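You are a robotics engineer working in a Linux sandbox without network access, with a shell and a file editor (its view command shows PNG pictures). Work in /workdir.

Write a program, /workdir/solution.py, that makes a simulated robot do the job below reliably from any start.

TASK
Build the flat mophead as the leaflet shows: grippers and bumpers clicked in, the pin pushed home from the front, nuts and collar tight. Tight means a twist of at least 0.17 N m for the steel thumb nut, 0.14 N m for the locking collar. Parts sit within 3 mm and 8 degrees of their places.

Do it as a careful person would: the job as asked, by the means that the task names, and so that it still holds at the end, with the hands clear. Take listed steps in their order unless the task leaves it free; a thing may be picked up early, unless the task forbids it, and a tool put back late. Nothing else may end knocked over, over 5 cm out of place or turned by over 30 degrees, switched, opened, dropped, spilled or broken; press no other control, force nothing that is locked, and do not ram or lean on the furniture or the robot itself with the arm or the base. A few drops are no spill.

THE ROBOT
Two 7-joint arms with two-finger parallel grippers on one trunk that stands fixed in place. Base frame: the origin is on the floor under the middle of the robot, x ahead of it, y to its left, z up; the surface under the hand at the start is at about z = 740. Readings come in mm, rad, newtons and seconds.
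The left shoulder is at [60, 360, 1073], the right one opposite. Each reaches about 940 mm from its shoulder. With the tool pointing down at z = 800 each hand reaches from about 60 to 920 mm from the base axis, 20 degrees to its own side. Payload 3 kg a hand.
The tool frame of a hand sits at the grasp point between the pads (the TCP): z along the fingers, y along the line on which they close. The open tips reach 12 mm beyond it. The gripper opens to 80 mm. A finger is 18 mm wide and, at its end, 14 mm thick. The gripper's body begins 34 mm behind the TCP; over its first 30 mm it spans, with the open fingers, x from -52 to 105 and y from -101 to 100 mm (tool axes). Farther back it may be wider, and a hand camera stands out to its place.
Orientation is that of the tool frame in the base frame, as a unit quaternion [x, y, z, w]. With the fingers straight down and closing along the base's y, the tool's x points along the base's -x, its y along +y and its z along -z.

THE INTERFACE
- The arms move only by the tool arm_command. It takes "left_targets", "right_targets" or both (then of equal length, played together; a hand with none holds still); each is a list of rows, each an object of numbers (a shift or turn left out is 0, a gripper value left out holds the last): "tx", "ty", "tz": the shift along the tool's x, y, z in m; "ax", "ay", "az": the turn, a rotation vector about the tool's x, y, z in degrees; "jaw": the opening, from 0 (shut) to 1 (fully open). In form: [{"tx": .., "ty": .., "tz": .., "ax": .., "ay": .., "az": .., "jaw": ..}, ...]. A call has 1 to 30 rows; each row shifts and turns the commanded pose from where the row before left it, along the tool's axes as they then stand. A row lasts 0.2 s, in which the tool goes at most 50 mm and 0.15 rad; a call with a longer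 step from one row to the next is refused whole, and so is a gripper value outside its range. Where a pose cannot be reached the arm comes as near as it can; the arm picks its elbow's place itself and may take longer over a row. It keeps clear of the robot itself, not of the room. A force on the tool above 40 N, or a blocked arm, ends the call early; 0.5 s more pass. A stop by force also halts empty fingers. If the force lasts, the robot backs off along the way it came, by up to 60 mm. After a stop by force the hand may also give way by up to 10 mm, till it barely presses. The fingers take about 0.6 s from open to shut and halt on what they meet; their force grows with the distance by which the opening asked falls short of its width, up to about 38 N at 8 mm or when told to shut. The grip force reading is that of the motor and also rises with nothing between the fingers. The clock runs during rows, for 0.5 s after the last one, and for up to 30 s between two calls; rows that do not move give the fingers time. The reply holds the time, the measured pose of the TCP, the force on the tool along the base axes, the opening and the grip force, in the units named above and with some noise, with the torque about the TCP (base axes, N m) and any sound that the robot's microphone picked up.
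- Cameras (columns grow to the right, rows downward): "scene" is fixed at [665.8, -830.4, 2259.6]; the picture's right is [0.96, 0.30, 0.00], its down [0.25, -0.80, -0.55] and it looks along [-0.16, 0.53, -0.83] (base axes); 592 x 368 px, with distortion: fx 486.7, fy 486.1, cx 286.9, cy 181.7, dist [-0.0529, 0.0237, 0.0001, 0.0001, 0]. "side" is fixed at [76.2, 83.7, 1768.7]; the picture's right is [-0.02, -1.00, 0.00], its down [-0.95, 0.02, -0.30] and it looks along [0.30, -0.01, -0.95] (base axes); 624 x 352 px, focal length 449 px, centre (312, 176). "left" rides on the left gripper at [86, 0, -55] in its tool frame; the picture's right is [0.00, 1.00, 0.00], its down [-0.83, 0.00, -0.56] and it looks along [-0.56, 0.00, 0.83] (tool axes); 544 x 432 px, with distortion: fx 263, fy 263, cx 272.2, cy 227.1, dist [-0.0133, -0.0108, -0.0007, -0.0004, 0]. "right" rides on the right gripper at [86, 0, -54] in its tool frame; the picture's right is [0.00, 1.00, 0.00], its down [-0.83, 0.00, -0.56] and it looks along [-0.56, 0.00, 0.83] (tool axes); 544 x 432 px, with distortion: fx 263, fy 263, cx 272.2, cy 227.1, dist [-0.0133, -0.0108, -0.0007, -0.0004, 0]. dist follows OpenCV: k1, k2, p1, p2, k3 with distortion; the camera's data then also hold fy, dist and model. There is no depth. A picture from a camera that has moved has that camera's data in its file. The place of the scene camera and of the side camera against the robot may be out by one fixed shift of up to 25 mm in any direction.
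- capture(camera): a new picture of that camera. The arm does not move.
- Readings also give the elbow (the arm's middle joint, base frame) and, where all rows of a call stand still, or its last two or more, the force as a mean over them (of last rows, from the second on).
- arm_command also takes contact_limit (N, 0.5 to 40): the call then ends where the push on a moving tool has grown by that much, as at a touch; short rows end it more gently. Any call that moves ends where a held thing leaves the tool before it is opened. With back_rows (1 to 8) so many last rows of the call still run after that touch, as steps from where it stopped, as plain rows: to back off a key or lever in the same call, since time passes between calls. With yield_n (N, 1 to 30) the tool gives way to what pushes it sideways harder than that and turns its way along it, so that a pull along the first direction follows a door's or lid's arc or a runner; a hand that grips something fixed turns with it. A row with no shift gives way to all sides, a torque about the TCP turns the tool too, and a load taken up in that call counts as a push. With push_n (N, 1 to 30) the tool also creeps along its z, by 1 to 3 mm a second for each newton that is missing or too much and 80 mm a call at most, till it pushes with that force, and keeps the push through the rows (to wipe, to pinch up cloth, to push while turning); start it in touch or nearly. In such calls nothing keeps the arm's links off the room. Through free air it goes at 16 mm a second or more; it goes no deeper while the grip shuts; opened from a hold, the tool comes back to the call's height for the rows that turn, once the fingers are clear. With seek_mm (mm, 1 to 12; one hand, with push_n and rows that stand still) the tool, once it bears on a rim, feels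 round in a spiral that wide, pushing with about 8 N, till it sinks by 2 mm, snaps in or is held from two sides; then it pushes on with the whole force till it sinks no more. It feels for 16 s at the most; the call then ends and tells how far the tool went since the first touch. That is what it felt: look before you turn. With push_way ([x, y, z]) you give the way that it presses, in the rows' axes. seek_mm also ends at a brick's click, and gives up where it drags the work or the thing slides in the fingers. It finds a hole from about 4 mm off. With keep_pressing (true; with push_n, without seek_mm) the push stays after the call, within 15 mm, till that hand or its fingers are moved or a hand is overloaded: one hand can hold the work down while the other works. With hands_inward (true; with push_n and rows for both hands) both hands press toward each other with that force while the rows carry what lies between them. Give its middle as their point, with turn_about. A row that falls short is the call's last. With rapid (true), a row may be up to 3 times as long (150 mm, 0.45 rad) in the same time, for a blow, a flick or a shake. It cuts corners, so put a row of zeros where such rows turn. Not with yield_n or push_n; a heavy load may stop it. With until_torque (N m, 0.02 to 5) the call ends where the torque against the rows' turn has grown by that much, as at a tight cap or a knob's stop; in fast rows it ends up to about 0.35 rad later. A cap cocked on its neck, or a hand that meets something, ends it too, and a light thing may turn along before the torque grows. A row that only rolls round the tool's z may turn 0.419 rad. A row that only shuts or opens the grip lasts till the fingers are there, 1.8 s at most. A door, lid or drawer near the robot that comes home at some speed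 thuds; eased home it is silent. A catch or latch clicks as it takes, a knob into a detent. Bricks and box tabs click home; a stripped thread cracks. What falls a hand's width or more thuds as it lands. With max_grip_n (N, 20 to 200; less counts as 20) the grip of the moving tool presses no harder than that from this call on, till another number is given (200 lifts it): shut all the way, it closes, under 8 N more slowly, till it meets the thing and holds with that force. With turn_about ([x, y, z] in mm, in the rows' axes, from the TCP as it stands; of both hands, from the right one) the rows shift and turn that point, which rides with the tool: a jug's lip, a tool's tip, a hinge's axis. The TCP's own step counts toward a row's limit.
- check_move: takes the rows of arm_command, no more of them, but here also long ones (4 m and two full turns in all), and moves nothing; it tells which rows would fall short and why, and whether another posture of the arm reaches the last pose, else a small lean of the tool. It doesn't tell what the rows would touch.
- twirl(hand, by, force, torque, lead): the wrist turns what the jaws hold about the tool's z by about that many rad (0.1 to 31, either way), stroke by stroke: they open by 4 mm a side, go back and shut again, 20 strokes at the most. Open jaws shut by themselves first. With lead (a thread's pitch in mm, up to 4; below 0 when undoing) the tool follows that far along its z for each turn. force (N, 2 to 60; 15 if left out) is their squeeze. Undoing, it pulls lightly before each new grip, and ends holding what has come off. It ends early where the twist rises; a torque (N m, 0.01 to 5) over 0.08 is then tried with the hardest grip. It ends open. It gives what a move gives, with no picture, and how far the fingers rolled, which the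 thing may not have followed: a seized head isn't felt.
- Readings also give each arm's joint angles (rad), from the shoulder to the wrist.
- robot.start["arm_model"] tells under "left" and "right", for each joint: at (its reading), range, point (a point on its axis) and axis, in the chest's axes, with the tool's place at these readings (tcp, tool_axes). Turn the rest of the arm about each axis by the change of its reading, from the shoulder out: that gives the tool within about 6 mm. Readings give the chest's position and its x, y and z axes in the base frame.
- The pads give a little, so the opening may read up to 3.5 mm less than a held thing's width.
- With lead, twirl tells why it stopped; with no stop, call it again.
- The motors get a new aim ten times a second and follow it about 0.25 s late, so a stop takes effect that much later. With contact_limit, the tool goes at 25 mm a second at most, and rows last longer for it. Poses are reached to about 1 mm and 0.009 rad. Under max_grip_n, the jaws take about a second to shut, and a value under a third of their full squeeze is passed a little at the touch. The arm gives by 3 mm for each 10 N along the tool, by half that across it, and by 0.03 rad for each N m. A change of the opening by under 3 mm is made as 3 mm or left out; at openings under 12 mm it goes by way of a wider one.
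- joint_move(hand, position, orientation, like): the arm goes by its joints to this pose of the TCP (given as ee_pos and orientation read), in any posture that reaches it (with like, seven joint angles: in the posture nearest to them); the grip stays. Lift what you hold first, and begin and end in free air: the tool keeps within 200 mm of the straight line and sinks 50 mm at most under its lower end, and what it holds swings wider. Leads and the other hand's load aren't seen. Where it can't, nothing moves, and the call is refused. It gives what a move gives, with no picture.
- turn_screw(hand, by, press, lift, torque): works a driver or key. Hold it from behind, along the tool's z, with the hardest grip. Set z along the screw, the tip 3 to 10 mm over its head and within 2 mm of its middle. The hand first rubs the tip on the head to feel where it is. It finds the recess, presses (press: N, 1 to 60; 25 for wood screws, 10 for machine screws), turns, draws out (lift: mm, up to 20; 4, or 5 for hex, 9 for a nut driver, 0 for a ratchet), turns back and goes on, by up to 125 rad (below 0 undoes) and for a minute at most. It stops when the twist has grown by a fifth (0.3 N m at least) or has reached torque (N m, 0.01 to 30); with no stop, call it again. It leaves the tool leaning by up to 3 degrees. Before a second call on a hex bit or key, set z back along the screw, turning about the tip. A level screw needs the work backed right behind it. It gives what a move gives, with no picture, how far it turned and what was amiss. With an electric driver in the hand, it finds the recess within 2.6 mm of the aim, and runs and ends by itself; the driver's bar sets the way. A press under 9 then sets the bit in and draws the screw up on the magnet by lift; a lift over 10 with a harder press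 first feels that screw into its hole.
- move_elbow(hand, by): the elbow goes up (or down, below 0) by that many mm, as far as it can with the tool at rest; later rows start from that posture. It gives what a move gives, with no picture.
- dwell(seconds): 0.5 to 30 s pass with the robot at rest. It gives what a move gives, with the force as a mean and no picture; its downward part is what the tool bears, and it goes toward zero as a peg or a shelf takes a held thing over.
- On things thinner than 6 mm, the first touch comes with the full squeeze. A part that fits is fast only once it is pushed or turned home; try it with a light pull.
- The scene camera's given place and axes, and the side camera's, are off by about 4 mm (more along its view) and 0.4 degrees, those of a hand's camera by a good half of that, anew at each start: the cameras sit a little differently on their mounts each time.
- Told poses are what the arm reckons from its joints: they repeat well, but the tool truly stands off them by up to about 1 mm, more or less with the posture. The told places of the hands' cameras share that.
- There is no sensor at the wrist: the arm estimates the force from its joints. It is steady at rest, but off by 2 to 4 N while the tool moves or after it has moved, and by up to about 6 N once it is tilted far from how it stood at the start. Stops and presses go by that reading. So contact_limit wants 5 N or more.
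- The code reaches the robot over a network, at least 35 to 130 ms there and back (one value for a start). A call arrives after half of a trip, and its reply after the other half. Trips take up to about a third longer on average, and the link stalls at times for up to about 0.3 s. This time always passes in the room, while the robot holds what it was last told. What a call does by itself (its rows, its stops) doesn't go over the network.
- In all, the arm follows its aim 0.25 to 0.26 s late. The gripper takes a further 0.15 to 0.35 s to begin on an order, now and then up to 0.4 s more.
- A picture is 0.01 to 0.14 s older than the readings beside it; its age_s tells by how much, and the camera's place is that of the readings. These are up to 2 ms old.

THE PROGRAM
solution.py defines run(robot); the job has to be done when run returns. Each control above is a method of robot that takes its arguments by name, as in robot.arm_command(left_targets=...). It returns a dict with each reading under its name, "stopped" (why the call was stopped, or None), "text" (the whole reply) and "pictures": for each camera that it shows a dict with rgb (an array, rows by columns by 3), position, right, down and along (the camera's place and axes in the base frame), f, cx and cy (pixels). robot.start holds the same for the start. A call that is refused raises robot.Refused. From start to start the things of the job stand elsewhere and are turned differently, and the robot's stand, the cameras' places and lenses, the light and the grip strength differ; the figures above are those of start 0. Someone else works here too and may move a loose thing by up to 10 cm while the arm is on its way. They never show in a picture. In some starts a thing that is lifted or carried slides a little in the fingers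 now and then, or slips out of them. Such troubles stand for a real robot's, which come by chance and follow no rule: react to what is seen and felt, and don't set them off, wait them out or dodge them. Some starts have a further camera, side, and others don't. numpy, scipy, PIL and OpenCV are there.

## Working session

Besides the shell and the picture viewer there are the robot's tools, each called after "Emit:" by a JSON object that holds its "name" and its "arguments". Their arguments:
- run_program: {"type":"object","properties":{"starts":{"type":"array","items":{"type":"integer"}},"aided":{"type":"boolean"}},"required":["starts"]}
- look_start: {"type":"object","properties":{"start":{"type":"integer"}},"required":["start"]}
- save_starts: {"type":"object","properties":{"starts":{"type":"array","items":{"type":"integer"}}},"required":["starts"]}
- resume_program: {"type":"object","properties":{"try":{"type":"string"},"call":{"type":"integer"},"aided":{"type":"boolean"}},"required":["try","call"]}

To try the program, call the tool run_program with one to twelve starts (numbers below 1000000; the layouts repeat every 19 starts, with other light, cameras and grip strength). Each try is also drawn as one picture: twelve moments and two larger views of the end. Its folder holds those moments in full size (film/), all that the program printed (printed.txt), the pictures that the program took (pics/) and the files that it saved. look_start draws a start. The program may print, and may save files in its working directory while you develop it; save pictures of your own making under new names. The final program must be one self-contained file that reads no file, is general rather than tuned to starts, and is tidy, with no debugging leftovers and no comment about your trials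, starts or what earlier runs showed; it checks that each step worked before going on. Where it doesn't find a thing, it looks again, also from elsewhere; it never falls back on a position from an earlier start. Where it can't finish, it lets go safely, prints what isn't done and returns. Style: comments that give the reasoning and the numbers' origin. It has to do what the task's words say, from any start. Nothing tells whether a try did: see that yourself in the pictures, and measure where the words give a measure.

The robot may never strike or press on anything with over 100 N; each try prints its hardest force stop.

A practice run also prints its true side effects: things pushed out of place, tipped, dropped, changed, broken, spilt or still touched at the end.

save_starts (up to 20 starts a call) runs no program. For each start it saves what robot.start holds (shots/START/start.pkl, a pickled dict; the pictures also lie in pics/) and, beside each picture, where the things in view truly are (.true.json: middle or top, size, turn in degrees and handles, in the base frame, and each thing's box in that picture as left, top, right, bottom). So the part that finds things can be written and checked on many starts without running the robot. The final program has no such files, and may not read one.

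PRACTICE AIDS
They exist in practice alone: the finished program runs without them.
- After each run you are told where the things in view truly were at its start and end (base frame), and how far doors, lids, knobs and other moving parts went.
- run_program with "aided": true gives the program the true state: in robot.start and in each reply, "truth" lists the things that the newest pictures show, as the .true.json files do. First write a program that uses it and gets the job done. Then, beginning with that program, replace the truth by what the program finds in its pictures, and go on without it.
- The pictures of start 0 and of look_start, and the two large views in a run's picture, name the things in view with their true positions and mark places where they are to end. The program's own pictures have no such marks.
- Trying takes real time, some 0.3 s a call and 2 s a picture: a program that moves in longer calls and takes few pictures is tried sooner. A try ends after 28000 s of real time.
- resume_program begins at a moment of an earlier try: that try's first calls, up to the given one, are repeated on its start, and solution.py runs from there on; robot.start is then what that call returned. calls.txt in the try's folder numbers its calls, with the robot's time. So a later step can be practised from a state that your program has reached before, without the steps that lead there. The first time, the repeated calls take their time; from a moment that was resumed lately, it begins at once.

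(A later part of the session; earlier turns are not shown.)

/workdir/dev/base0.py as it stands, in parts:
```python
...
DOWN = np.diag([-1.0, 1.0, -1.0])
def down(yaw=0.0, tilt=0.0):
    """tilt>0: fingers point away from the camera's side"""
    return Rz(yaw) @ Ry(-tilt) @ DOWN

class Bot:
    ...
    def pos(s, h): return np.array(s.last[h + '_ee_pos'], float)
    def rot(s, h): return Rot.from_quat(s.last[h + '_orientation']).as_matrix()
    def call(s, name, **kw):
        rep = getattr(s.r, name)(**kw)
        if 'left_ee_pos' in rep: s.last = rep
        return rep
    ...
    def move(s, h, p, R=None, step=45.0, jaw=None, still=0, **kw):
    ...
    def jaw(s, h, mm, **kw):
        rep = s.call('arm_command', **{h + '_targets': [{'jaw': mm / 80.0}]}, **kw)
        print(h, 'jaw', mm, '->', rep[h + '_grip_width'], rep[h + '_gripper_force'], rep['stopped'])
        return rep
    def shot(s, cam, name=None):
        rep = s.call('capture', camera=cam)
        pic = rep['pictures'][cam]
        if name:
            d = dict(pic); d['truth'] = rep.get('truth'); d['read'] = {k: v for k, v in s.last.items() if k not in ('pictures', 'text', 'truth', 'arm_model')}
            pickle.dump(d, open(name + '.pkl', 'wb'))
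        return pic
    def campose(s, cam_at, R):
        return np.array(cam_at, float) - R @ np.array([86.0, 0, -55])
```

```bash
cd /workdir; cat > dev/mont.py <<'EOF'
import cv2,pickle,numpy as np,sys
def L(run,n): return pickle.load(open(f'{run}/{n}.pkl','rb'))
def mont(run,names,out,crop=(97,357,142,402),scale=2.0,cols=3,gain=True):
    ims=[]
    for n in names:
        im=L(run,n)['rgb'][:,:,::-1].astype(float)
        if crop: im=im[crop[0]:crop[1],crop[2]:crop[3]]
        if gain: im=255*(im/255)**0.7
        im=cv2.resize(cv2.rotate(im.astype(np.uint8),cv2.ROTATE_180),None,fx=scale,fy=scale,interpolation=cv2.INTER_CUBIC)
        cv2.putText(im,n,(5,18),0,0.6,(255,255,255),1)
        ims.append(im)
    while len(ims)%cols: ims.append(ims[0]*0)
    cv2.imwrite(out,np.vstack([np.hstack(ims[i:i+cols]) for i in range(0,len(ims),cols)]))
EOF
python3 -c "
import sys; sys.path.insert(0,'dev')
from mont import *
r='runs/003_start0'
mont(r,['cradle_top','cradle_front','cradle_side','end_front','end_top','frame_top'],'pics/m1.png')
mont(r,['collar','nut','stand','stand_top','bumper','pin','rest','rest_top','gripper','fork_a','fork_b','socket_top'],'pics/m2.png',crop=(147,307,192,352),scale=2.5,cols=4)
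mont(r,['socket_a','socket_b'],'pics/m3.png',crop=(97,357,192,352),scale=3,cols=2)
"; head -c 2500 runs/003_start0/printed.txt | tail -c 600
```

```text
6] rot [ 0.    0.   -0.34] F [0.5, -1.3, 0.7] t 28.7
right move [ 488.2 -230.   803.9] err [-0.4 -1.2  0.5] rot [0.23 0.11 0.34] F [0.2, -0.8, 1.0] t 30.0
right move [ 515.5 -230.   807.5] err [0.08 0.2  0.  ] rot [-0.14 -0.39 -0.08] F [-0.2, 0.7, 1.4] t 32.0
right move [ 515.6 -229.8  890. ] err [ 0.6 -0.2  0.4] rot [-0.14  0.11 -0.08] F [-0.2, -0.3, 2.2] t 33.0
right move [ 593.6 -251.   890. ] err [-0.4  0.9 -0.3] rot [0.   0.23 0.11] F [-0.7, 0.2, 2.2] t 34.7
right move [ 593.6 -251.   809.2] err [ 0.6 -0.6 -0.6] rot [0.11 0.   0.11] F [-0.3, 0.1, 1.1] t 36.1
right move [ 594.2 -251.6  890
```

View /workdir/pics/m1.png

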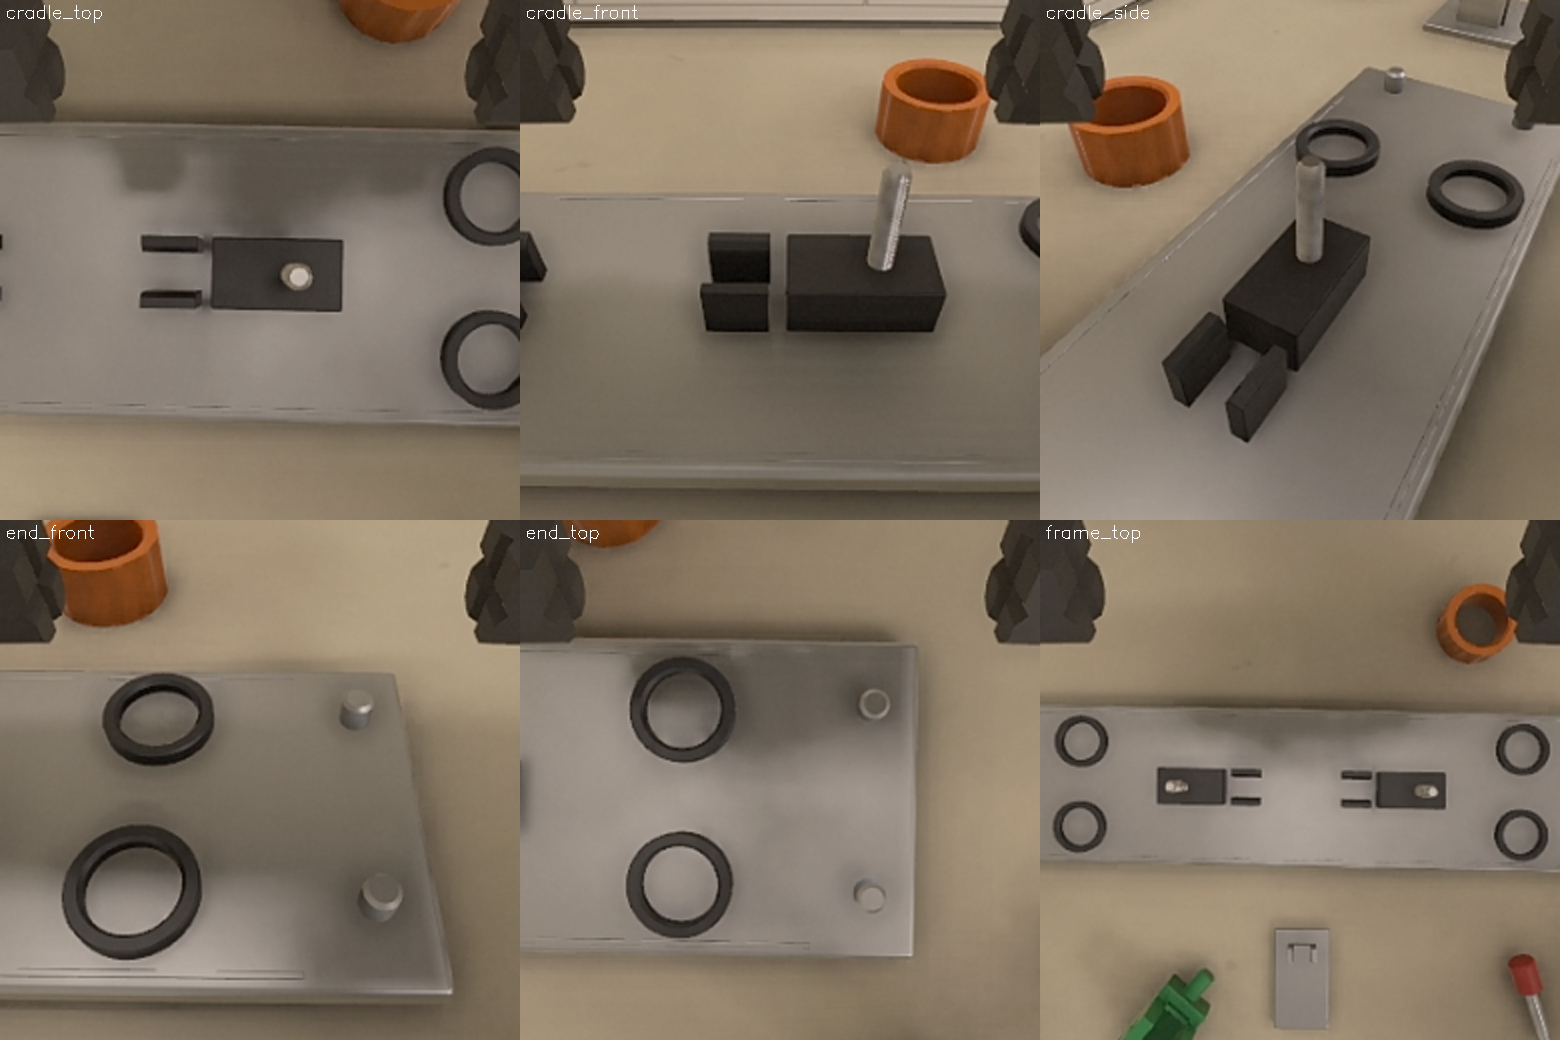

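View /workdir/pics/m2.png

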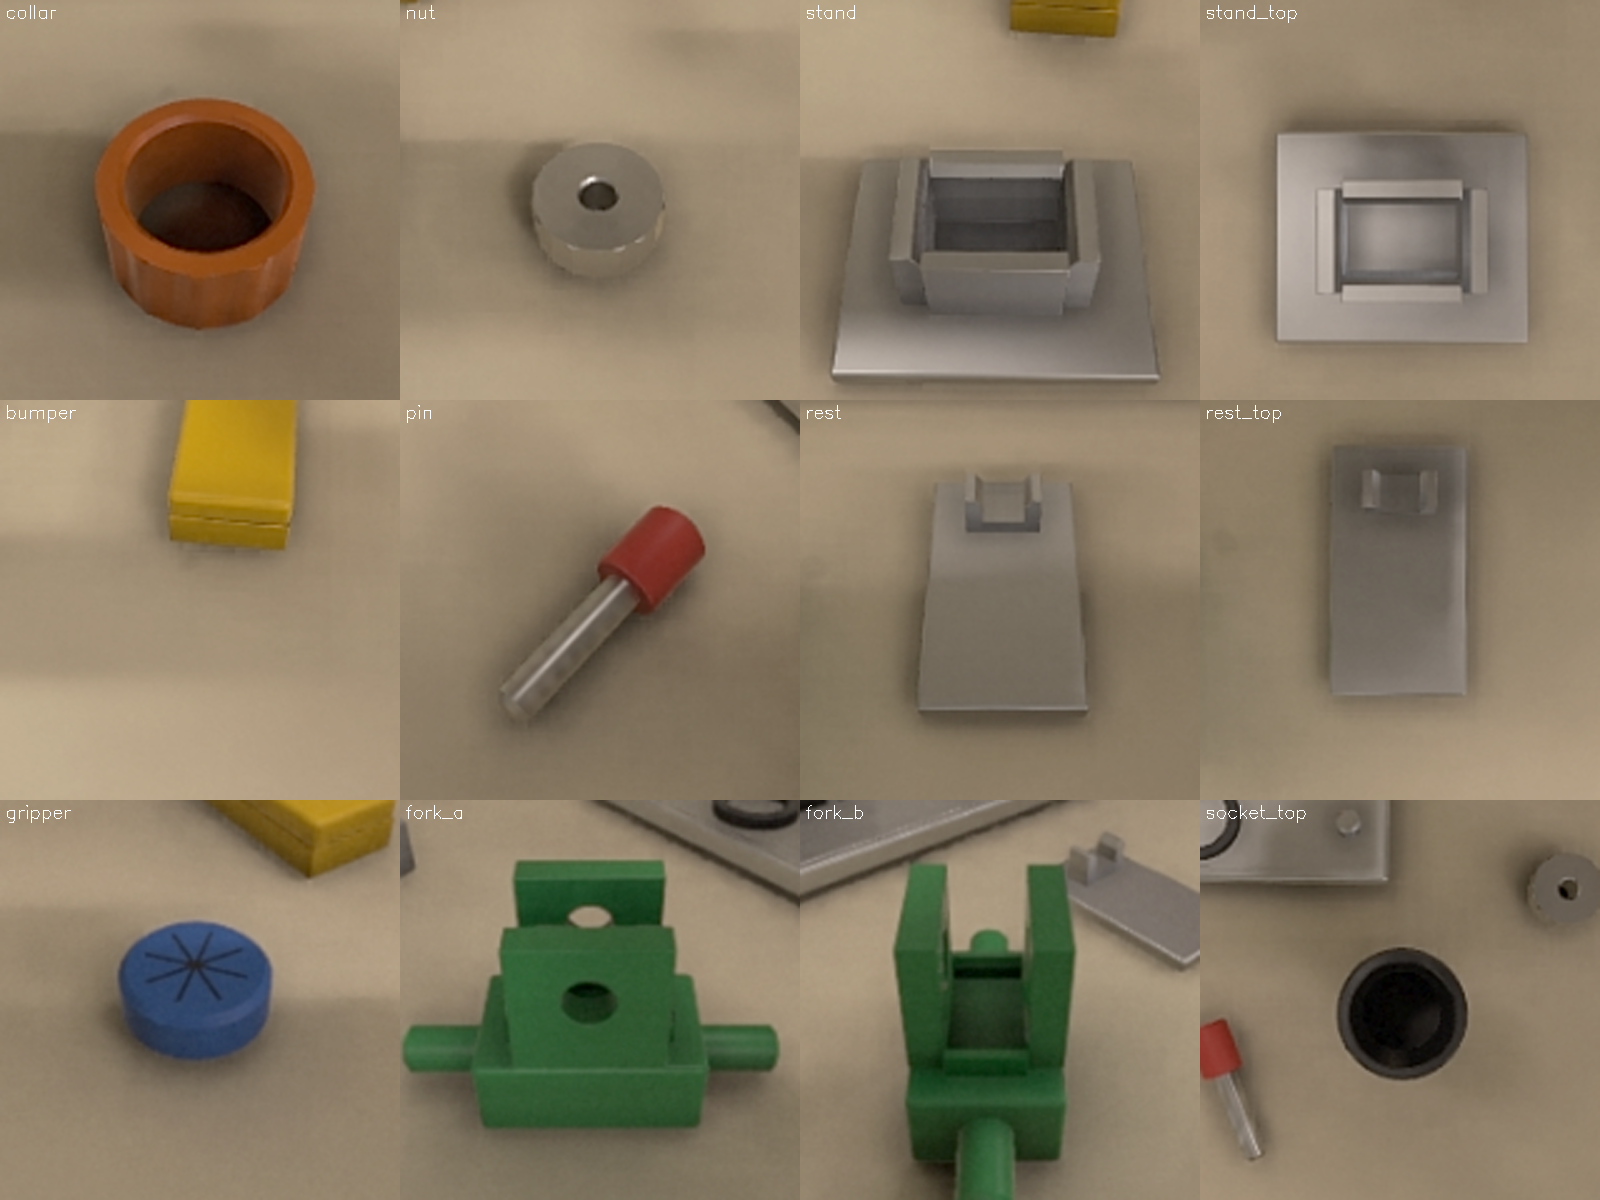

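View /workdir/pics/m3.png

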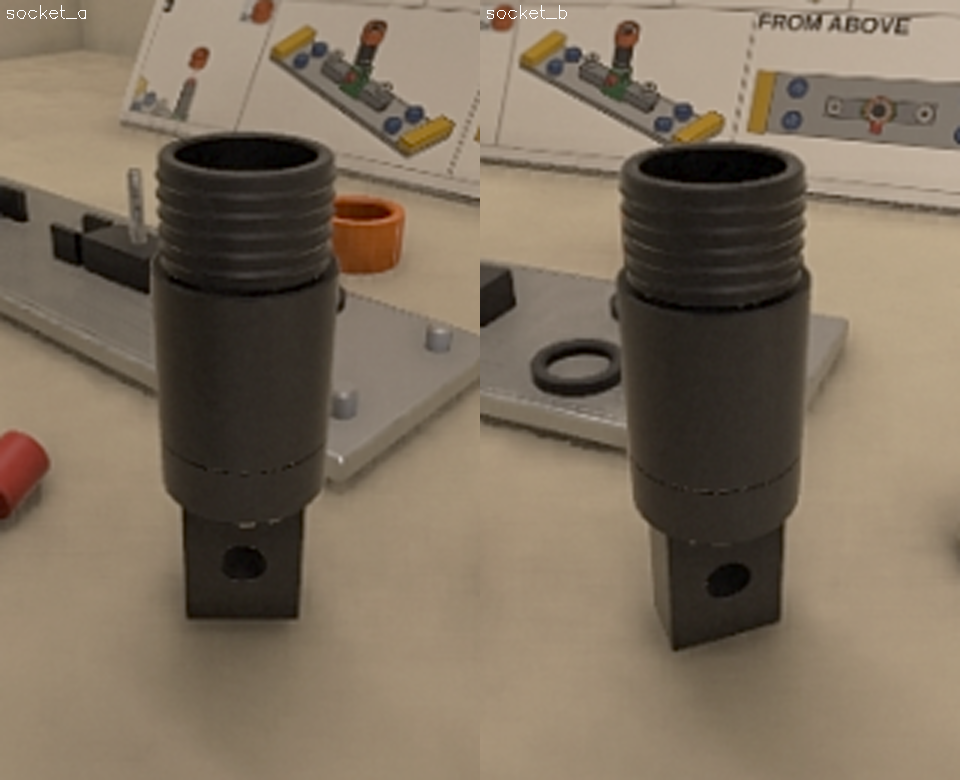

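View /workdir/runs/003_start0/film.png

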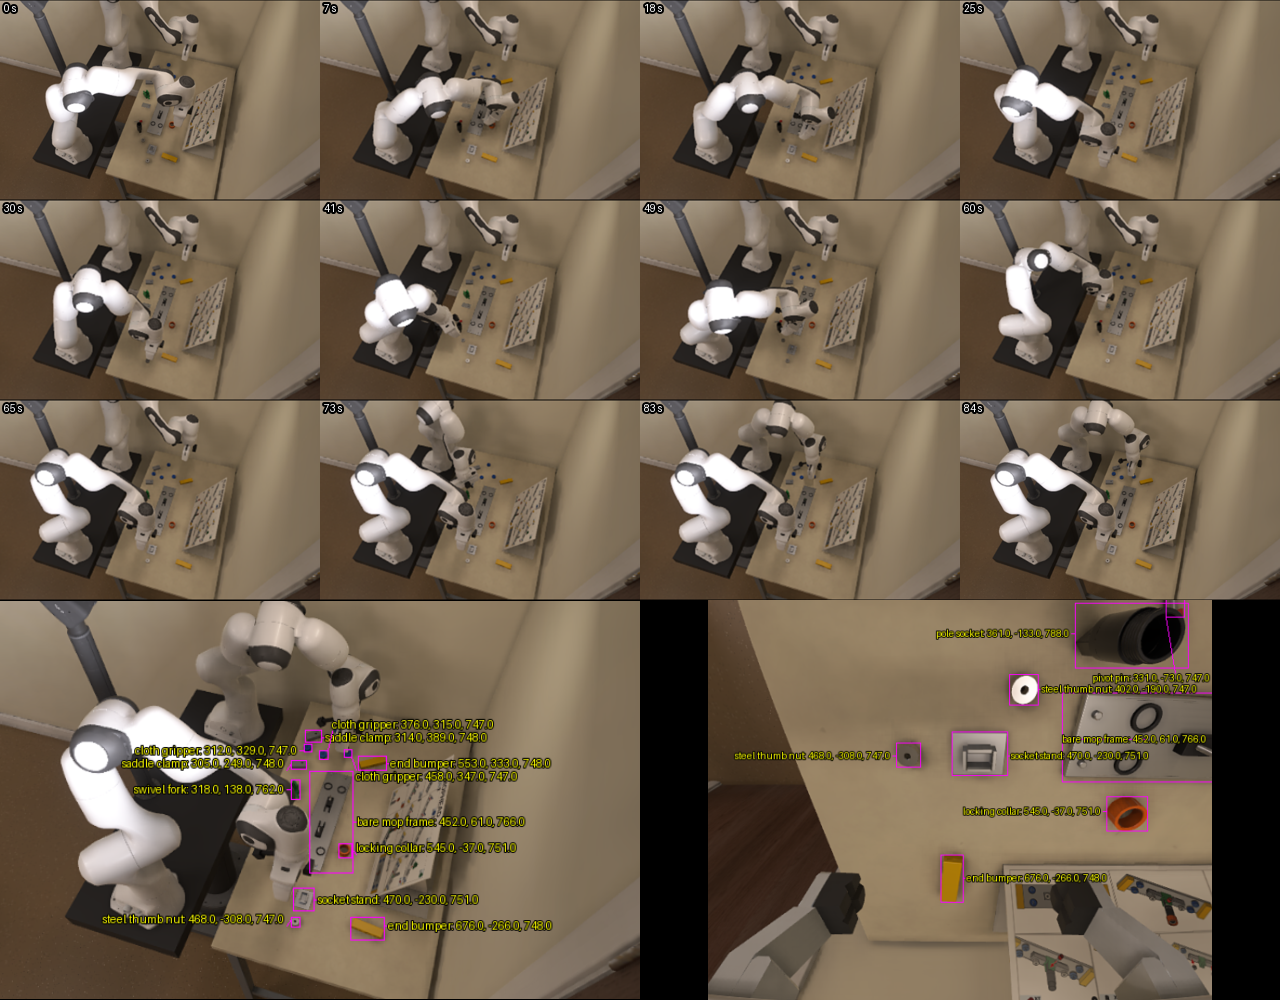

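```bash
cd /workdir; grep -n "" runs/003_start0/printed.txt | sed -n 22,34p; python3 -c "
import sys; sys.path.insert(0,'dev')
from mont import *
r='runs/003_start0'
for n in ['socket_a','socket_b','fork_a','fork_b','fork_top','clamp_a','gripper']:
    d=L(r,n); h='right' if 'sock' in n else 'left'
    print(n,d['read'][h+'_ee_pos'],d['read'][h+'_joint angles'],d['read'][h+'_elbow'])
print(d['read'].keys())
"
python3 - <<'EOF'
import json,pickle
for i in range(19):
    seen={}
    for c in ['scene','side','left','right']:
        for t in json.load(open(f'/workdir/shots/{i}/pics/000_{c}.true.json'))['things']:
            seen[(t['name'],tuple(t['centre']))]=t
    s=f'{i}: '
    for k in sorted(seen):
        t=seen[k]
        ab={'bare mop frame':'F','cloth gripper':'g','end bumper':'B','locking collar':'col','pivot pin':'PIN','pole socket':'SOC','saddle clamp':'cl','steel thumb nut':'n','swivel fork':'fork','socket stand':'st','pin rest':'rest','leaflet':'L'}[t['name']]
        s+=f"{ab}({t['centre'][0]:.0f},{t['centre'][1]:.0f}"+(f",{t['yaw']:.0f}" if ab in('F','PIN','SOC','rest') else '')+(f",z{t['centre'][2]:.0f},t{t['tilt']}" if ab=='PIN' or t['tilt'] else '')+') '
    print(s)
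EOF
```

```text
22:right move [ 515.6 -229.8  890. ] err [ 0.6 -0.2  0.4] rot [-0.14  0.11 -0.08] F [-0.2, -0.3, 2.2] t 33.0
23:right move [ 593.6 -251.   890. ] err [-0.4  0.9 -0.3] rot [0.   0.23 0.11] F [-0.7, 0.2, 2.2] t 34.7
24:right move [ 593.6 -251.   809.2] err [ 0.6 -0.6 -0.6] rot [0.11 0.   0.11] F [-0.3, 0.1, 1.1] t 36.1
25:right move [ 594.2 -251.6  890. ] err [0.2 0.7 0. ] rot [0. 0. 0.] F [0.6, -0.1, 0.9] t 37.1
26:right move [ 340.2 -151.1  890. ] err [-0.4  -0.12  0.  ] rot [-0.12 -0.06 -0.37] F [-0.6, -1.1, 0.8] t 39.5
27:right move [ 340.2 -151.1  851.8] err [0.6  0.28 0.17] rot [-0.09 -0.08  0.11] F [-0.2, -1.9, 0.2] t 41.2
28:right move [ 342.9 -112.2  851.8] err [ -2.22 -30.8    0.87] rot [ 0.48 -0.11 70.34] F [-0.1, -1.3, -0.3] t 42.4
29:right move [ 340.7 -143.   890. ] err [0.  0.8 0.5] rot [-0.15 -0.05  0.22] F [0.7, -1.0, 0.2] t 43.6
30:right move [ 401.5 -133.   890. ] err [-0.02  0.   -0.2 ] rot [-0.25 -0.17 -0.04] F [-0.2, 0.4, 2.8] t 48.6
31:right move [ 401.5 -133.   886.5] err [ 0.28 -0.3   0.  ] rot [ 0.22  0.44 -0.07] F [1.4, -0.1, 2.7] t 49.8
32:right move [ 401.8 -133.3  890. ] err [-0.2  0.1 -0.5] rot [0. 0. 0.] F [1.8, -0.3, 2.4] t 50.6
33:right move [337.6 -61.6 890. ] err [ 0.   -0.13  0.5 ] rot [-0.06  0.1   0.26] F [0.2, 0.4, 1.6] t 53.0
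34:right move [337.6 -61.6 799.9] err [ 0.6  -0.33 -0.4 ] rot [-0.08 -0.31  0.26] F [-0.7, 0.4, 0.8] t 54.8
socket_a [340.8, -150.8, 852.0] [2.463, -0.339, -1.67, 3.026, 0.75, -0.503, -0.773] [199.0, -366.9, 1367.9]
socket_b [340.7, -143.0, 852.7] [2.857, -0.297, -1.888, 2.944, 1.045, -0.572, -0.539] [193.9, -316.9, 1368.1]
fork_a [317.5, 137.3, 816.7] [-1.131, -0.161, 1.915, 2.868, -0.429, 0.264, 2.058] [97.0, 255.9, 1381.0]
fork_b [317.0, 138.6, 817.2] [-1.546, -0.312, 2.019, 2.899, -1.129, -0.37, 0.956] [131.0, 227.0, 1363.1]
fork_top [323.8, 147.2, 815.6] [-1.759, -0.485, 2.136, 2.597, -1.868, -0.564, 2.087] [163.0, 190.0, 1332.0]
clamp_a [315.4, 207.0, 813.6] [-1.485, -0.586, 1.796, 2.822, -1.595, -0.571, 2.077] [123.9, 163.9, 1326.0]
gripper [461.1, 347.9, 800.9] [-2.337, -0.621, 2.145, 2.449, -1.782, -0.525, 1.82] [263.0, 248.9, 1304.0]
dict_keys(['stopped', 'time_s', 'left_ee_pos', 'left_orientation', 'left_ft_force', 'left_mean force', 'left_moment', 'left_grip_width', 'left_gripper_force', 'left_joint angles', 'left_elbow', 'right_ee_pos', 'right_orientation', 'right_ft_force', 'right_mean force', 'right_moment', 'right_grip_width', 'right_gripper_force', 'right_joint angles', 'right_elbow', "left joints allow a turn about the tool's z of", 'chest position', 'chest axes'])
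0: F(452,61,-91) g(312,329) g(376,315) g(394,444) g(458,347) B(553,333) B(586,-251) L(743,25) col(545,-37) PIN(331,-73,109,z747,t6) SOC(361,-133,131) cl(305,249) cl(314,389) n(402,-190) n(468,-308) fork(318,138) 
1: F(564,-13,-80) g(424,294) g(485,285) g(495,369) g(590,229) B(666,285) B(753,-246) col(680,-82) PIN(412,16,-63,z751,t0) SOC(686,-14,33) cl(403,117) cl(683,-328) st(570,-280) n(394,-254) n(462,-249) fork(685,156) 
2: F(550,40,-95) g(449,312) g(468,366) g(532,368) g(602,413) B(679,-251) B(680,299) col(655,-75) PIN(429,-13,40,z748,t1) SOC(504,-379,18) cl(439,187) cl(657,34) st(570,-230) n(417,-291) n(478,-198) fork(732,433) 
3: F(519,4,-94) g(397,314) g(403,226) g(469,248) g(592,325) B(644,267) B(645,-206) col(675,-44) rest(402,126,-66) PIN(403,126,-66,z751,t0) SOC(389,-149,42) cl(426,-296) cl(660,43) n(427,-215) n(535,-360) fork(633,207) 
4: F(610,23,-89) g(509,205) g(545,271) g(605,276) g(627,359) B(712,330) B(726,-226) col(750,-105) PIN(478,-54,78,z747,t6) SOC(583,-206,163) cl(456,106) cl(482,-134) st(620,-280) n(443,-264) n(491,-210) fork(746,56) 
5: F(613,61,-92) g(447,228) g(461,290) g(516,206) g(675,404) B(708,312) B(732,-234) col(729,27) PIN(511,118,-91,z751,t0) SOC(733,-129,-104) cl(468,412) cl(481,-280) st(620,-230) n(487,-160) n(545,-191) fork(732,227) 
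6: F(665,126,-81) g(497,387) g(544,473) g(605,435) g(651,370) B(753,404) B(784,-163) col(808,90) PIN(505,60,-117,z747,t6) SOC(693,-330,-44) cl(576,-192) cl(804,206) st(670,-180) n(527,-74) n(646,-260) fork(531,262) 
7: F(645,38,-88) g(496,179) g(505,249) g(548,338) g(675,315) B(765,205) B(827,-245) col(736,-190) PIN(533,-103,-117,z747,t6) SOC(524,-431,-64) cl(740,368) cl(785,-38) st(670,-280) n(579,-200) n(645,-215) fork(751,112) 
8: F(615,56,-85) g(473,353) g(535,380) g(568,284) g(739,408) B(712,-253) B(758,351) col(747,5) PIN(499,1,129,z747,t6) SOC(599,-389,-129) cl(488,155) cl(755,115) st(620,-230) n(462,-204) n(542,-241) fork(766,222) 
9: F(552,10,-90) g(433,345) g(446,270) g(498,347) g(577,257) B(663,204) B(680,-290) col(669,-99) rest(406,60,-83) PIN(426,38,-23,z748,t11) SOC(449,-136,-21) cl(411,160) cl(419,-56) n(453,-310) n(500,-265) fork(570,420) 
10: F(585,36,-90) g(528,275) g(593,389) g(622,289) g(668,213) B(740,-207) B(782,257) col(696,-83) rest(488,39,-72) PIN(478,1,-167,z748,t16) SOC(708,46,76) cl(448,-125) cl(456,208) n(456,-257) n(540,-242) fork(459,295) 
11: F(500,8,-86) g(377,309) g(393,174) g(454,268) g(456,340) B(600,313) B(625,-303) col(654,-103) rest(392,10,-90) PIN(388,-49,113,z747,t6) SOC(658,-37,-1) cl(605,82) cl(613,186) n(400,-122) n(416,-343) fork(552,406) 
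12: F(522,-10,-91) g(370,208) g(394,276) g(516,325) g(625,252) B(679,327) B(697,-272) L(804,-5) col(626,-65) PIN(403,-10,-88,z751,t0) SOC(334,-74,-136) cl(354,135) cl(464,411) n(336,-171) n(461,-345) fork(414,125) 
13: F(599,-12,-94) g(473,321) g(546,386) g(578,217) g(602,343) B(699,289) B(797,-262) col(702,-100) rest(492,10,-90) PIN(506,-44,-6,z747,t6) SOC(475,-314,11) cl(479,151) cl(652,-389) n(503,-142) n(545,-342) fork(714,72) 
14: F(653,64,-95) g(542,260) g(548,393) g(621,304) g(701,422) B(807,331) B(838,-216) col(801,-15) PIN(543,-46,-89,z751,t0) SOC(588,-181,93,z761,t73) cl(788,124) cl(802,-324) st(673,-195) n(543,-184) n(630,-289) fork(793,206) 
15: F(649,88,-95) g(520,335) g(615,383) g(705,326) g(749,260) B(759,-265) B(802,347) col(754,-55) PIN(511,131,-124,z751,t0) SOC(811,-142,-15) cl(579,-151) cl(726,422) st(670,-230) n(553,-282) n(682,-144) fork(516,-24) 
16: F(624,92,-80) g(466,230) g(477,311) g(530,399) g(607,360) B(697,359) B(743,-223) col(758,-1) rest(493,101,-90) PIN(477,70,-45,z748,t1) SOC(720,-343,-102) cl(480,-82) cl(793,446) n(548,-224) n(568,-341) fork(755,150) 
17: F(645,10,91) g(505,218) g(566,331) g(681,334) g(741,236) B(781,-291) B(799,303) col(764,-79) rest(510,-9,-98) PIN(510,-9,-98,z751,t0) SOC(501,-206,89) cl(531,-124) cl(796,-1) n(507,-306) n(593,-225) fork(816,177) 
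18: F(658,20,-90) g(524,339) g(544,225) g(699,271) g(768,230) B(741,329) B(750,-214) col(804,-84) PIN(559,-81,51,z747,t6) SOC(685,-362,-117) cl(669,409) cl(803,-17) st(670,-280) n(548,-317) n(604,-218) fork(765,134) 
```

```bash
cd /workdir; python3 - <<'EOF'
import json,cv2,numpy as np
ims=[]
for i,nm in [(14,'pole socket'),(14,'pivot pin'),(9,'pivot pin'),(10,'pivot pin'),(2,'pivot pin'),(16,'pivot pin'),(17,'pivot pin'),(15,'pivot pin')]:
    best=None
    for c in ['scene','side','left','right']:
        for t in json.load(open(f'shots/{i}/pics/000_{c}.true.json'))['things']:
            if t['name']==nm and 'box' in t:
                b=t['box']; a=(b[2]-b[0])*(b[3]-b[1])
                if best is None or a>best[0]: best=(a,c,b,t)
    a,c,b,t=best; print(i,c,t)
    im=cv2.imread(f'shots/{i}/pics/000_{c}.png')
    cr=cv2.getRectSubPix(im,(90,90),((b[0]+b[2])/2,(b[1]+b[3])/2))
    cr=cv2.resize(cr,None,fx=4,fy=4,interpolation=cv2.INTER_CUBIC); cv2.putText(cr,f'{i} {c}',(5,18),0,0.6,(255,255,255),1)
    ims.append(cr)
cv2.imwrite('pics/m1.png',np.vstack([np.hstack(ims[:4]),np.hstack(ims[4:])]))
EOF
```

```text
14 right {'name': 'pole socket', 'centre': [588.0, -181.0, 761.0], 'size': [32.0, 32.0, 96.0], 'yaw': 93.0, 'tilt': 73, 'foot_top_z': [731.0, 790.0], 'box': [214, 40, 252, 139]}
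14 right {'name': 'pivot pin', 'centre': [543.0, -46.0, 751.0], 'size': [15.0, 51.0, 15.0], 'yaw': -89.0, 'tilt': 0, 'foot_top_z': [744.0, 759.0], 'box': [357, 16, 379, 76]}
9 left {'name': 'pivot pin', 'centre': [426.0, 38.0, 748.0], 'size': [15.0, 51.0, 15.0], 'yaw': -23.0, 'tilt': 11, 'foot_top_z': [739.0, 757.0], 'box': [-4, 7, 50, 43]}
10 right {'name': 'pivot pin', 'centre': [478.0, 1.0, 748.0], 'size': [15.0, 51.0, 15.0], 'yaw': -167.0, 'tilt': 16, 'foot_top_z': [735.0, 762.0], 'box': [335, 67, 383, 86]}
2 left {'name': 'pivot pin', 'centre': [429.0, -13.0, 748.0], 'size': [15.0, 51.0, 15.0], 'yaw': 40.0, 'tilt': 1, 'foot_top_z': [740.0, 756.0], 'box': [15, 126, 40, 156]}
16 left {'name': 'pivot pin', 'centre': [477.0, 70.0, 748.0], 'size': [15.0, 51.0, 15.0], 'yaw': -45.0, 'tilt': 1, 'foot_top_z': [740.0, 756.0], 'box': [-20, 59, 17, 98]}
17 left {'name': 'pivot pin', 'centre': [510.0, -9.0, 751.0], 'size': [15.0, 51.0, 15.0], 'yaw': -98.0, 'tilt': 0, 'foot_top_z': [744.0, 759.0], 'box': [-8, 103, 22, 148]}
15 left {'name': 'pivot pin', 'centre': [511.0, 131.0, 751.0], 'size': [15.0, 51.0, 15.0], 'yaw': -124.0, 'tilt': 0, 'foot_top_z': [744.0, 759.0], 'box': [195, 142, 215, 174]}
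```

View /workdir/pics/m1.png

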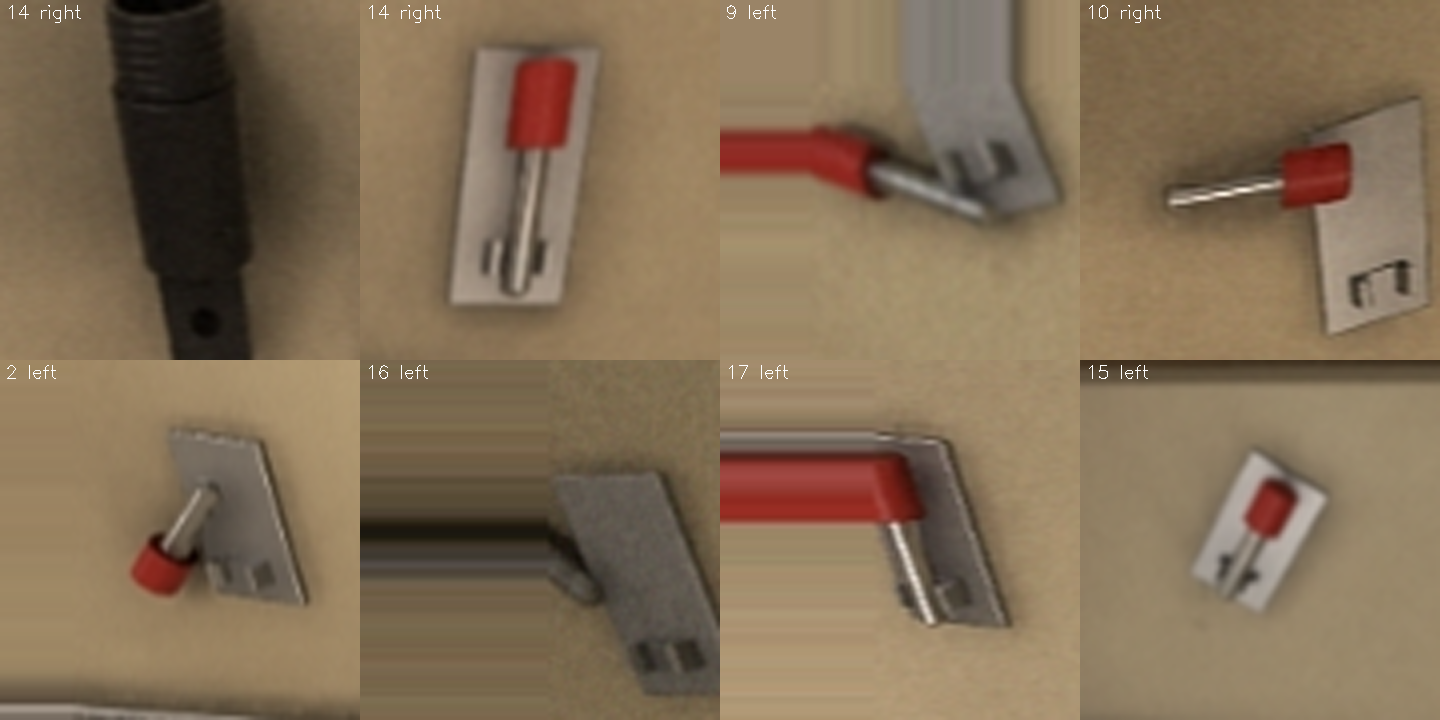

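Emit:
{"name": "look_start", "arguments": {"start": 14}}

```text
time_s: 0.0
left_ee_pos: [550.1, 416.0, 995.3]
left_orientation: [-0.002, 1.0, -0.001, 0.0]
left_ft_force: [0.0, 0.0, 0.0]
left_moment: [0.0, 0.0, 0.0]
left_grip_width: 79.9
left_gripper_force: 0.2
left_joint angles: [-0.136, -0.065, 0.023, 2.354, 0.003, 0.85, -0.113]
left_elbow: [122.1, 367.0, 1394.1]
right_ee_pos: [630.8, -141.8, 1020.1]
right_orientation: [0.0, 1.0, 0.0, 0.0]
right_ft_force: [0.0, 0.0, 0.0]
right_moment: [0.0, 0.0, 0.0]
right_grip_width: 79.9
right_gripper_force: 0.0
right_joint angles: [0.297, 0.236, 0.072, 1.894, -0.021, 1.012, 0.379]
right_elbow: [205.9, -309.0, 1361.0]
chest position: [0.1, 0.1, 1073.1]
chest axes: [[1.0, 0.0004, 0.0], [-0.0004, 1.0, 0.0], [0.0, 0.0, 1.0]]
pictures: runs/004_start14/pics/000_scene.png, runs/004_start14/pics/000_right.png, runs/004_start14/pics/000_left.png, runs/004_start14/pics/000_side.png
```

View /workdir/runs/004_start14/pics/000_right.png

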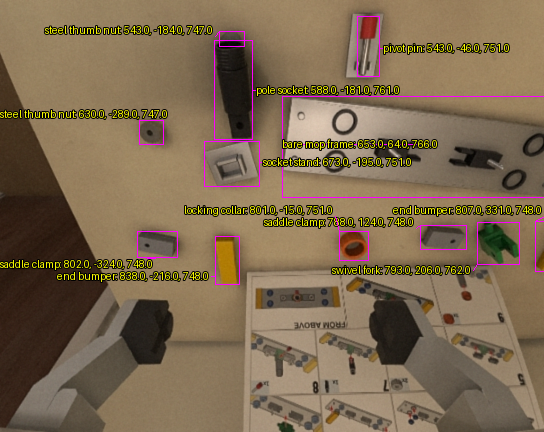

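```bash
cd /workdir; cat dev/base0.py > solution.py; cat >> solution.py <<'EOF'

def run(robot):
    b = Bot(robot)
    h = 'right'
    b.move(h, [480, -150, 950], DOWN)
    def rel(**row):
        p = b.pos(h); R = b.rot(h)
        b.call('arm_command', right_targets=[row])
        print(row, (R.T @ (b.pos(h) - p)).round(2), np.degrees(Rot.from_matrix(R.T @ b.rot(h)).as_rotvec()).round(2), b.pos(h), b.last['time_s'])
    rel(tx=0.0); rel(tx=0.0)
    for k in range(4): rel(tx=0.0003)
    for k in range(4): rel(ty=0.0005)
    for k in range(3): rel(tx=-0.001)
    for k in range(3): rel(tz=0.003)
    for k in range(3): rel(tz=0.01)
    for k in range(3): rel(az=0.4)
    for k in range(2): rel(ax=0.4)
    rel(tx=0.0)
    b.move(h, [480, -150, 950], DOWN)
    R = down(-90, 45)
    along = R @ np.array([-0.56, 0, 0.83])
    c = np.array([460, -150, 1010.])
    b.move('left', b.campose(c - along * 330, R), R, still=2)
    b.shot('left', 'grip_side')
    b.move(h, [460, -150, 950], down(90), still=2)
    b.shot('left', 'grip_front')
    b.jaw(h, 30)
    b.shot('left', 'grip_front30')
    b.shot('right', 'self30')
    b.jaw(h, 0)
    b.shot('left', 'grip_front0')
    b.shot('right', 'self0')
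    b.move(h, [480, -150, 950], DOWN, still=2)
    b.shot('left', 'grip_side0')
EOF
```

```text
(no output)
```

Emit:
{"name": "run_program", "arguments": {"starts": [0]}}

```text
start 0: the program ran to its end; ended at 35 s after 39 calls; force stops 0; side effects: none; picture: runs/005_start0/film.png
truly, at the start (base frame, mm): bare mop frame middle [452.0, 61.0, 766.0], turned -91.0 degrees; saddle clamp middle [314.0, 389.0, 748.0], turned 39.0 degrees; saddle clamp middle [305.0, 249.0, 748.0], turned 17.0 degrees; swivel fork middle [318.0, 138.0, 762.0], turned -41.0 degrees; pole socket middle [361.0, -133.0, 788.0], turned 131.0 degrees; pivot pin middle [331.0, -73.0, 747.0], turned 109.0 degrees; cloth gripper middle [394.0, 444.0, 747.0], turned 74.0 degrees; cloth gripper middle [376.0, 315.0, 747.0], turned 101.0 degrees; cloth gripper middle [312.0, 329.0, 747.0], turned -178.0 degrees; cloth gripper middle [458.0, 347.0, 747.0], turned 117.0 degrees; end bumper middle [553.0, 333.0, 748.0], turned 123.0 degrees; steel thumb nut middle [402.0, -190.0, 747.0], turned 62.0 degrees; end bumper middle [586.0, -251.0, 748.0], turned -95.0 degrees; steel thumb nut middle [468.0, -308.0, 747.0], turned -82.0 degrees; locking collar middle [545.0, -37.0, 751.0], turned 72.0 degrees; leaflet middle [743.0, 25.0, 873.0], turned -90.0 degrees
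truly, at the end (base frame, mm): bare mop frame middle [452.0, 61.0, 766.0], turned -91.0 degrees; saddle clamp middle [314.0, 389.0, 748.0], turned 39.0 degrees; saddle clamp middle [305.0, 249.0, 748.0], turned 17.0 degrees; swivel fork middle [318.0, 138.0, 762.0], turned -41.0 degrees; pole socket middle [361.0, -133.0, 788.0], turned 131.0 degrees; pivot pin middle [331.0, -73.0, 747.0], turned 109.0 degrees; cloth gripper middle [394.0, 444.0, 747.0], turned 74.0 degrees; cloth gripper middle [376.0, 315.0, 747.0], turned 101.0 degrees; cloth gripper middle [312.0, 329.0, 747.0], turned -178.0 degrees; cloth gripper middle [458.0, 347.0, 747.0], turned 117.0 degrees; end bumper middle [553.0, 333.0, 748.0], turned 123.0 degrees; steel thumb nut middle [402.0, -190.0, 747.0], turned 62.0 degrees; end bumper middle [586.0, -251.0, 748.0], turned -95.0 degrees; steel thumb nut middle [468.0, -308.0, 747.0], turned -82.0 degrees; locking collar middle [545.0, -37.0, 751.0], turned 72.0 degrees; socket stand middle [470.0, -230.0, 751.0], turned -90.0 degrees
right move [ 480 -150  950] err [-0.5  0.  -0.3] rot [ 0.11 -0.11  0.11] F [-0.1, -1.0, 0.8] t 1.4
{'tx': 0.0} [-0.1 -0.2 -0.5] [ 0.11  0.11 -0.  ] [ 479.6 -150.2  950.2] 2.1
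{'tx': 0.0} [0.  0.  0.1] [0. 0. 0.] [ 479.6 -150.2  950.1] 2.9
{'tx': 0.0003} [ 0.   0.  -0.1] [0. 0. 0.] [ 479.6 -150.2  950.2] 3.6
{'tx': 0.0003} [0. 0. 0.] [0. 0. 0.] [ 479.6 -150.2  950.2] 4.4
{'tx': 0.0003} [ 1.1 -0.2  0. ] [0. 0. 0.] [ 478.5 -150.4  950.2] 5.1
{'tx': 0.0003} [-0.1 -0.   0. ] [0. 0. 0.] [ 478.6 -150.4  950.2] 5.9
{'ty': 0.0005} [ 0.3  0.9 -0.1] [0. 0. 0.] [ 478.3 -149.5  950.3] 6.7
{'ty': 0.0005} [0. 0. 0.] [0. 0. 0.] [ 478.3 -149.5  950.3] 7.4
{'ty': 0.0005} [0.3 0.9 0.3] [0. 0. 0.] [ 478.  -148.6  950. ] 8.2
{'ty': 0.0005} [ 0.  -0.1  0.1] [0. 0. 0.] [ 478.  -148.7  949.9] 8.9
{'tx': -0.001} [-0.9  0.5 -0.4] [0. 0. 0.] [ 478.9 -148.2  950.3] 9.7
{'tx': -0.001} [-1.2  0.3  0.2] [0. 0. 0.] [ 480.1 -147.9  950.1] 10.4
{'tx': -0.001} [-0.9  0.4  0.2] [0. 0. 0.] [ 481.  -147.5  949.9] 11.2
{'tz': 0.003} [ 0.4 -0.3  3.1] [0. 0. 0.] [ 480.6 -147.8  946.8] 12.0
{'tz': 0.003} [-0.8  0.3  3.5] [0. 0. 0.] [ 481.4 -147.5  943.3] 12.7
{'tz': 0.003} [ 0.1 -0.3  2.4] [0. 0. 0.] [ 481.3 -147.8  940.9] 13.5
{'tz': 0.01} [-0.3 -0.   9.8] [0. 0. 0.] [ 481.6 -147.8  931.1] 14.2
{'tz': 0.01} [ 0.7  0.3 10. ] [0.   0.   0.11] [ 480.9 -147.5  921.1] 15.0
{'tz': 0.01} [-0.5 -1.   9.7] [ 0.    0.   -0.11] [ 481.4 -148.5  911.4] 15.9
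{'az': 0.4} [0.3 0.4 0.4] [0.   0.   0.57] [ 481.1 -148.1  911. ] 16.6
{'az': 0.4} [0. 0. 0.] [0.   0.   0.46] [ 481.1 -148.1  911. ] 17.4
{'az': 0.4} [0. 0. 0.] [0.   0.   0.57] [ 481.1 -148.1  911. ] 18.1
{'ax': 0.4} [-0.09  0.3  -0.1 ] [ 0.57 -0.24 -0.  ] [ 481.2 -147.8  911.1] 18.9
{'ax': 0.4} [0.  0.  0.1] [-0.11  0.    0.  ] [ 481.2 -147.8  911. ] 19.7
{'tx': 0.0} [0. 0. 0.] [0. 0. 0.] [ 481.2 -147.8  911. ] 20.4
right move [ 480 -150  950] err [ 0.2  0.1 -0.1] rot [-0.11  0.23  0.23] F [0.6, -0.6, 0.5] t 21.4
left move [ 460.    74.6 1094.9] err [ 0.7   0.35 -0.42] rot [-0.33  0.02  0.26] F [1.4, -0.4, 0.5] t 24.9
right move [ 460 -150  950] err [ 0.2 -0.2  0. ] rot [-0.32 -0.16 -0.16] F [0.5, -0.2, 0.9] t 28.4
right jaw 30 -> 30.4 0.0 None
right jaw 0 -> 0.0 26.2 None
right move [ 480 -150  950] err [-0.2  0.1 -0.2] rot [0.23 0.   0.34] F [-0.6, -0.1, 2.3] t 35.0
```

```bash
cd /workdir; r=$(ls -d runs/* | tail -1); echo $r; head -26 $r/printed.txt; python3 -c "
import sys; sys.path.insert(0,'dev')
from mont import *
mont('$r',['grip_side','grip_front','grip_front0','self30'],'pics/m1.png',crop=(0,432,92,452),scale=1.8,cols=2)
"
```

```text
runs/005_start0
right move [ 480 -150  950] err [-0.5  0.  -0.3] rot [ 0.11 -0.11  0.11] F [-0.1, -1.0, 0.8] t 1.4
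{'tx': 0.0} [-0.1 -0.2 -0.5] [ 0.11  0.11 -0.  ] [ 479.6 -150.2  950.2] 2.1
{'tx': 0.0} [0.  0.  0.1] [0. 0. 0.] [ 479.6 -150.2  950.1] 2.9
{'tx': 0.0003} [ 0.   0.  -0.1] [0. 0. 0.] [ 479.6 -150.2  950.2] 3.6
{'tx': 0.0003} [0. 0. 0.] [0. 0. 0.] [ 479.6 -150.2  950.2] 4.4
{'tx': 0.0003} [ 1.1 -0.2  0. ] [0. 0. 0.] [ 478.5 -150.4  950.2] 5.1
{'tx': 0.0003} [-0.1 -0.   0. ] [0. 0. 0.] [ 478.6 -150.4  950.2] 5.9
{'ty': 0.0005} [ 0.3  0.9 -0.1] [0. 0. 0.] [ 478.3 -149.5  950.3] 6.7
{'ty': 0.0005} [0. 0. 0.] [0. 0. 0.] [ 478.3 -149.5  950.3] 7.4
{'ty': 0.0005} [0.3 0.9 0.3] [0. 0. 0.] [ 478.  -148.6  950. ] 8.2
{'ty': 0.0005} [ 0.  -0.1  0.1] [0. 0. 0.] [ 478.  -148.7  949.9] 8.9
{'tx': -0.001} [-0.9  0.5 -0.4] [0. 0. 0.] [ 478.9 -148.2  950.3] 9.7
{'tx': -0.001} [-1.2  0.3  0.2] [0. 0. 0.] [ 480.1 -147.9  950.1] 10.4
{'tx': -0.001} [-0.9  0.4  0.2] [0. 0. 0.] [ 481.  -147.5  949.9] 11.2
{'tz': 0.003} [ 0.4 -0.3  3.1] [0. 0. 0.] [ 480.6 -147.8  946.8] 12.0
{'tz': 0.003} [-0.8  0.3  3.5] [0. 0. 0.] [ 481.4 -147.5  943.3] 12.7
{'tz': 0.003} [ 0.1 -0.3  2.4] [0. 0. 0.] [ 481.3 -147.8  940.9] 13.5
{'tz': 0.01} [-0.3 -0.   9.8] [0. 0. 0.] [ 481.6 -147.8  931.1] 14.2
{'tz': 0.01} [ 0.7  0.3 10. ] [0.   0.   0.11] [ 480.9 -147.5  921.1] 15.0
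{'tz': 0.01} [-0.5 -1.   9.7] [ 0.    0.   -0.11] [ 481.4 -148.5  911.4] 15.9
{'az': 0.4} [0.3 0.4 0.4] [0.   0.   0.57] [ 481.1 -148.1  911. ] 16.6
{'az': 0.4} [0. 0. 0.] [0.   0.   0.46] [ 481.1 -148.1  911. ] 17.4
{'az': 0.4} [0. 0. 0.] [0.   0.   0.57] [ 481.1 -148.1  911. ] 18.1
{'ax': 0.4} [-0.09  0.3  -0.1 ] [ 0.57 -0.24 -0.  ] [ 481.2 -147.8  911.1] 18.9
{'ax': 0.4} [0.  0.  0.1] [-0.11  0.    0.  ] [ 481.2 -147.8  911. ] 19.7
{'tx': 0.0} [0. 0. 0.] [0. 0. 0.] [ 481.2 -147.8  911. ] 20.4
```

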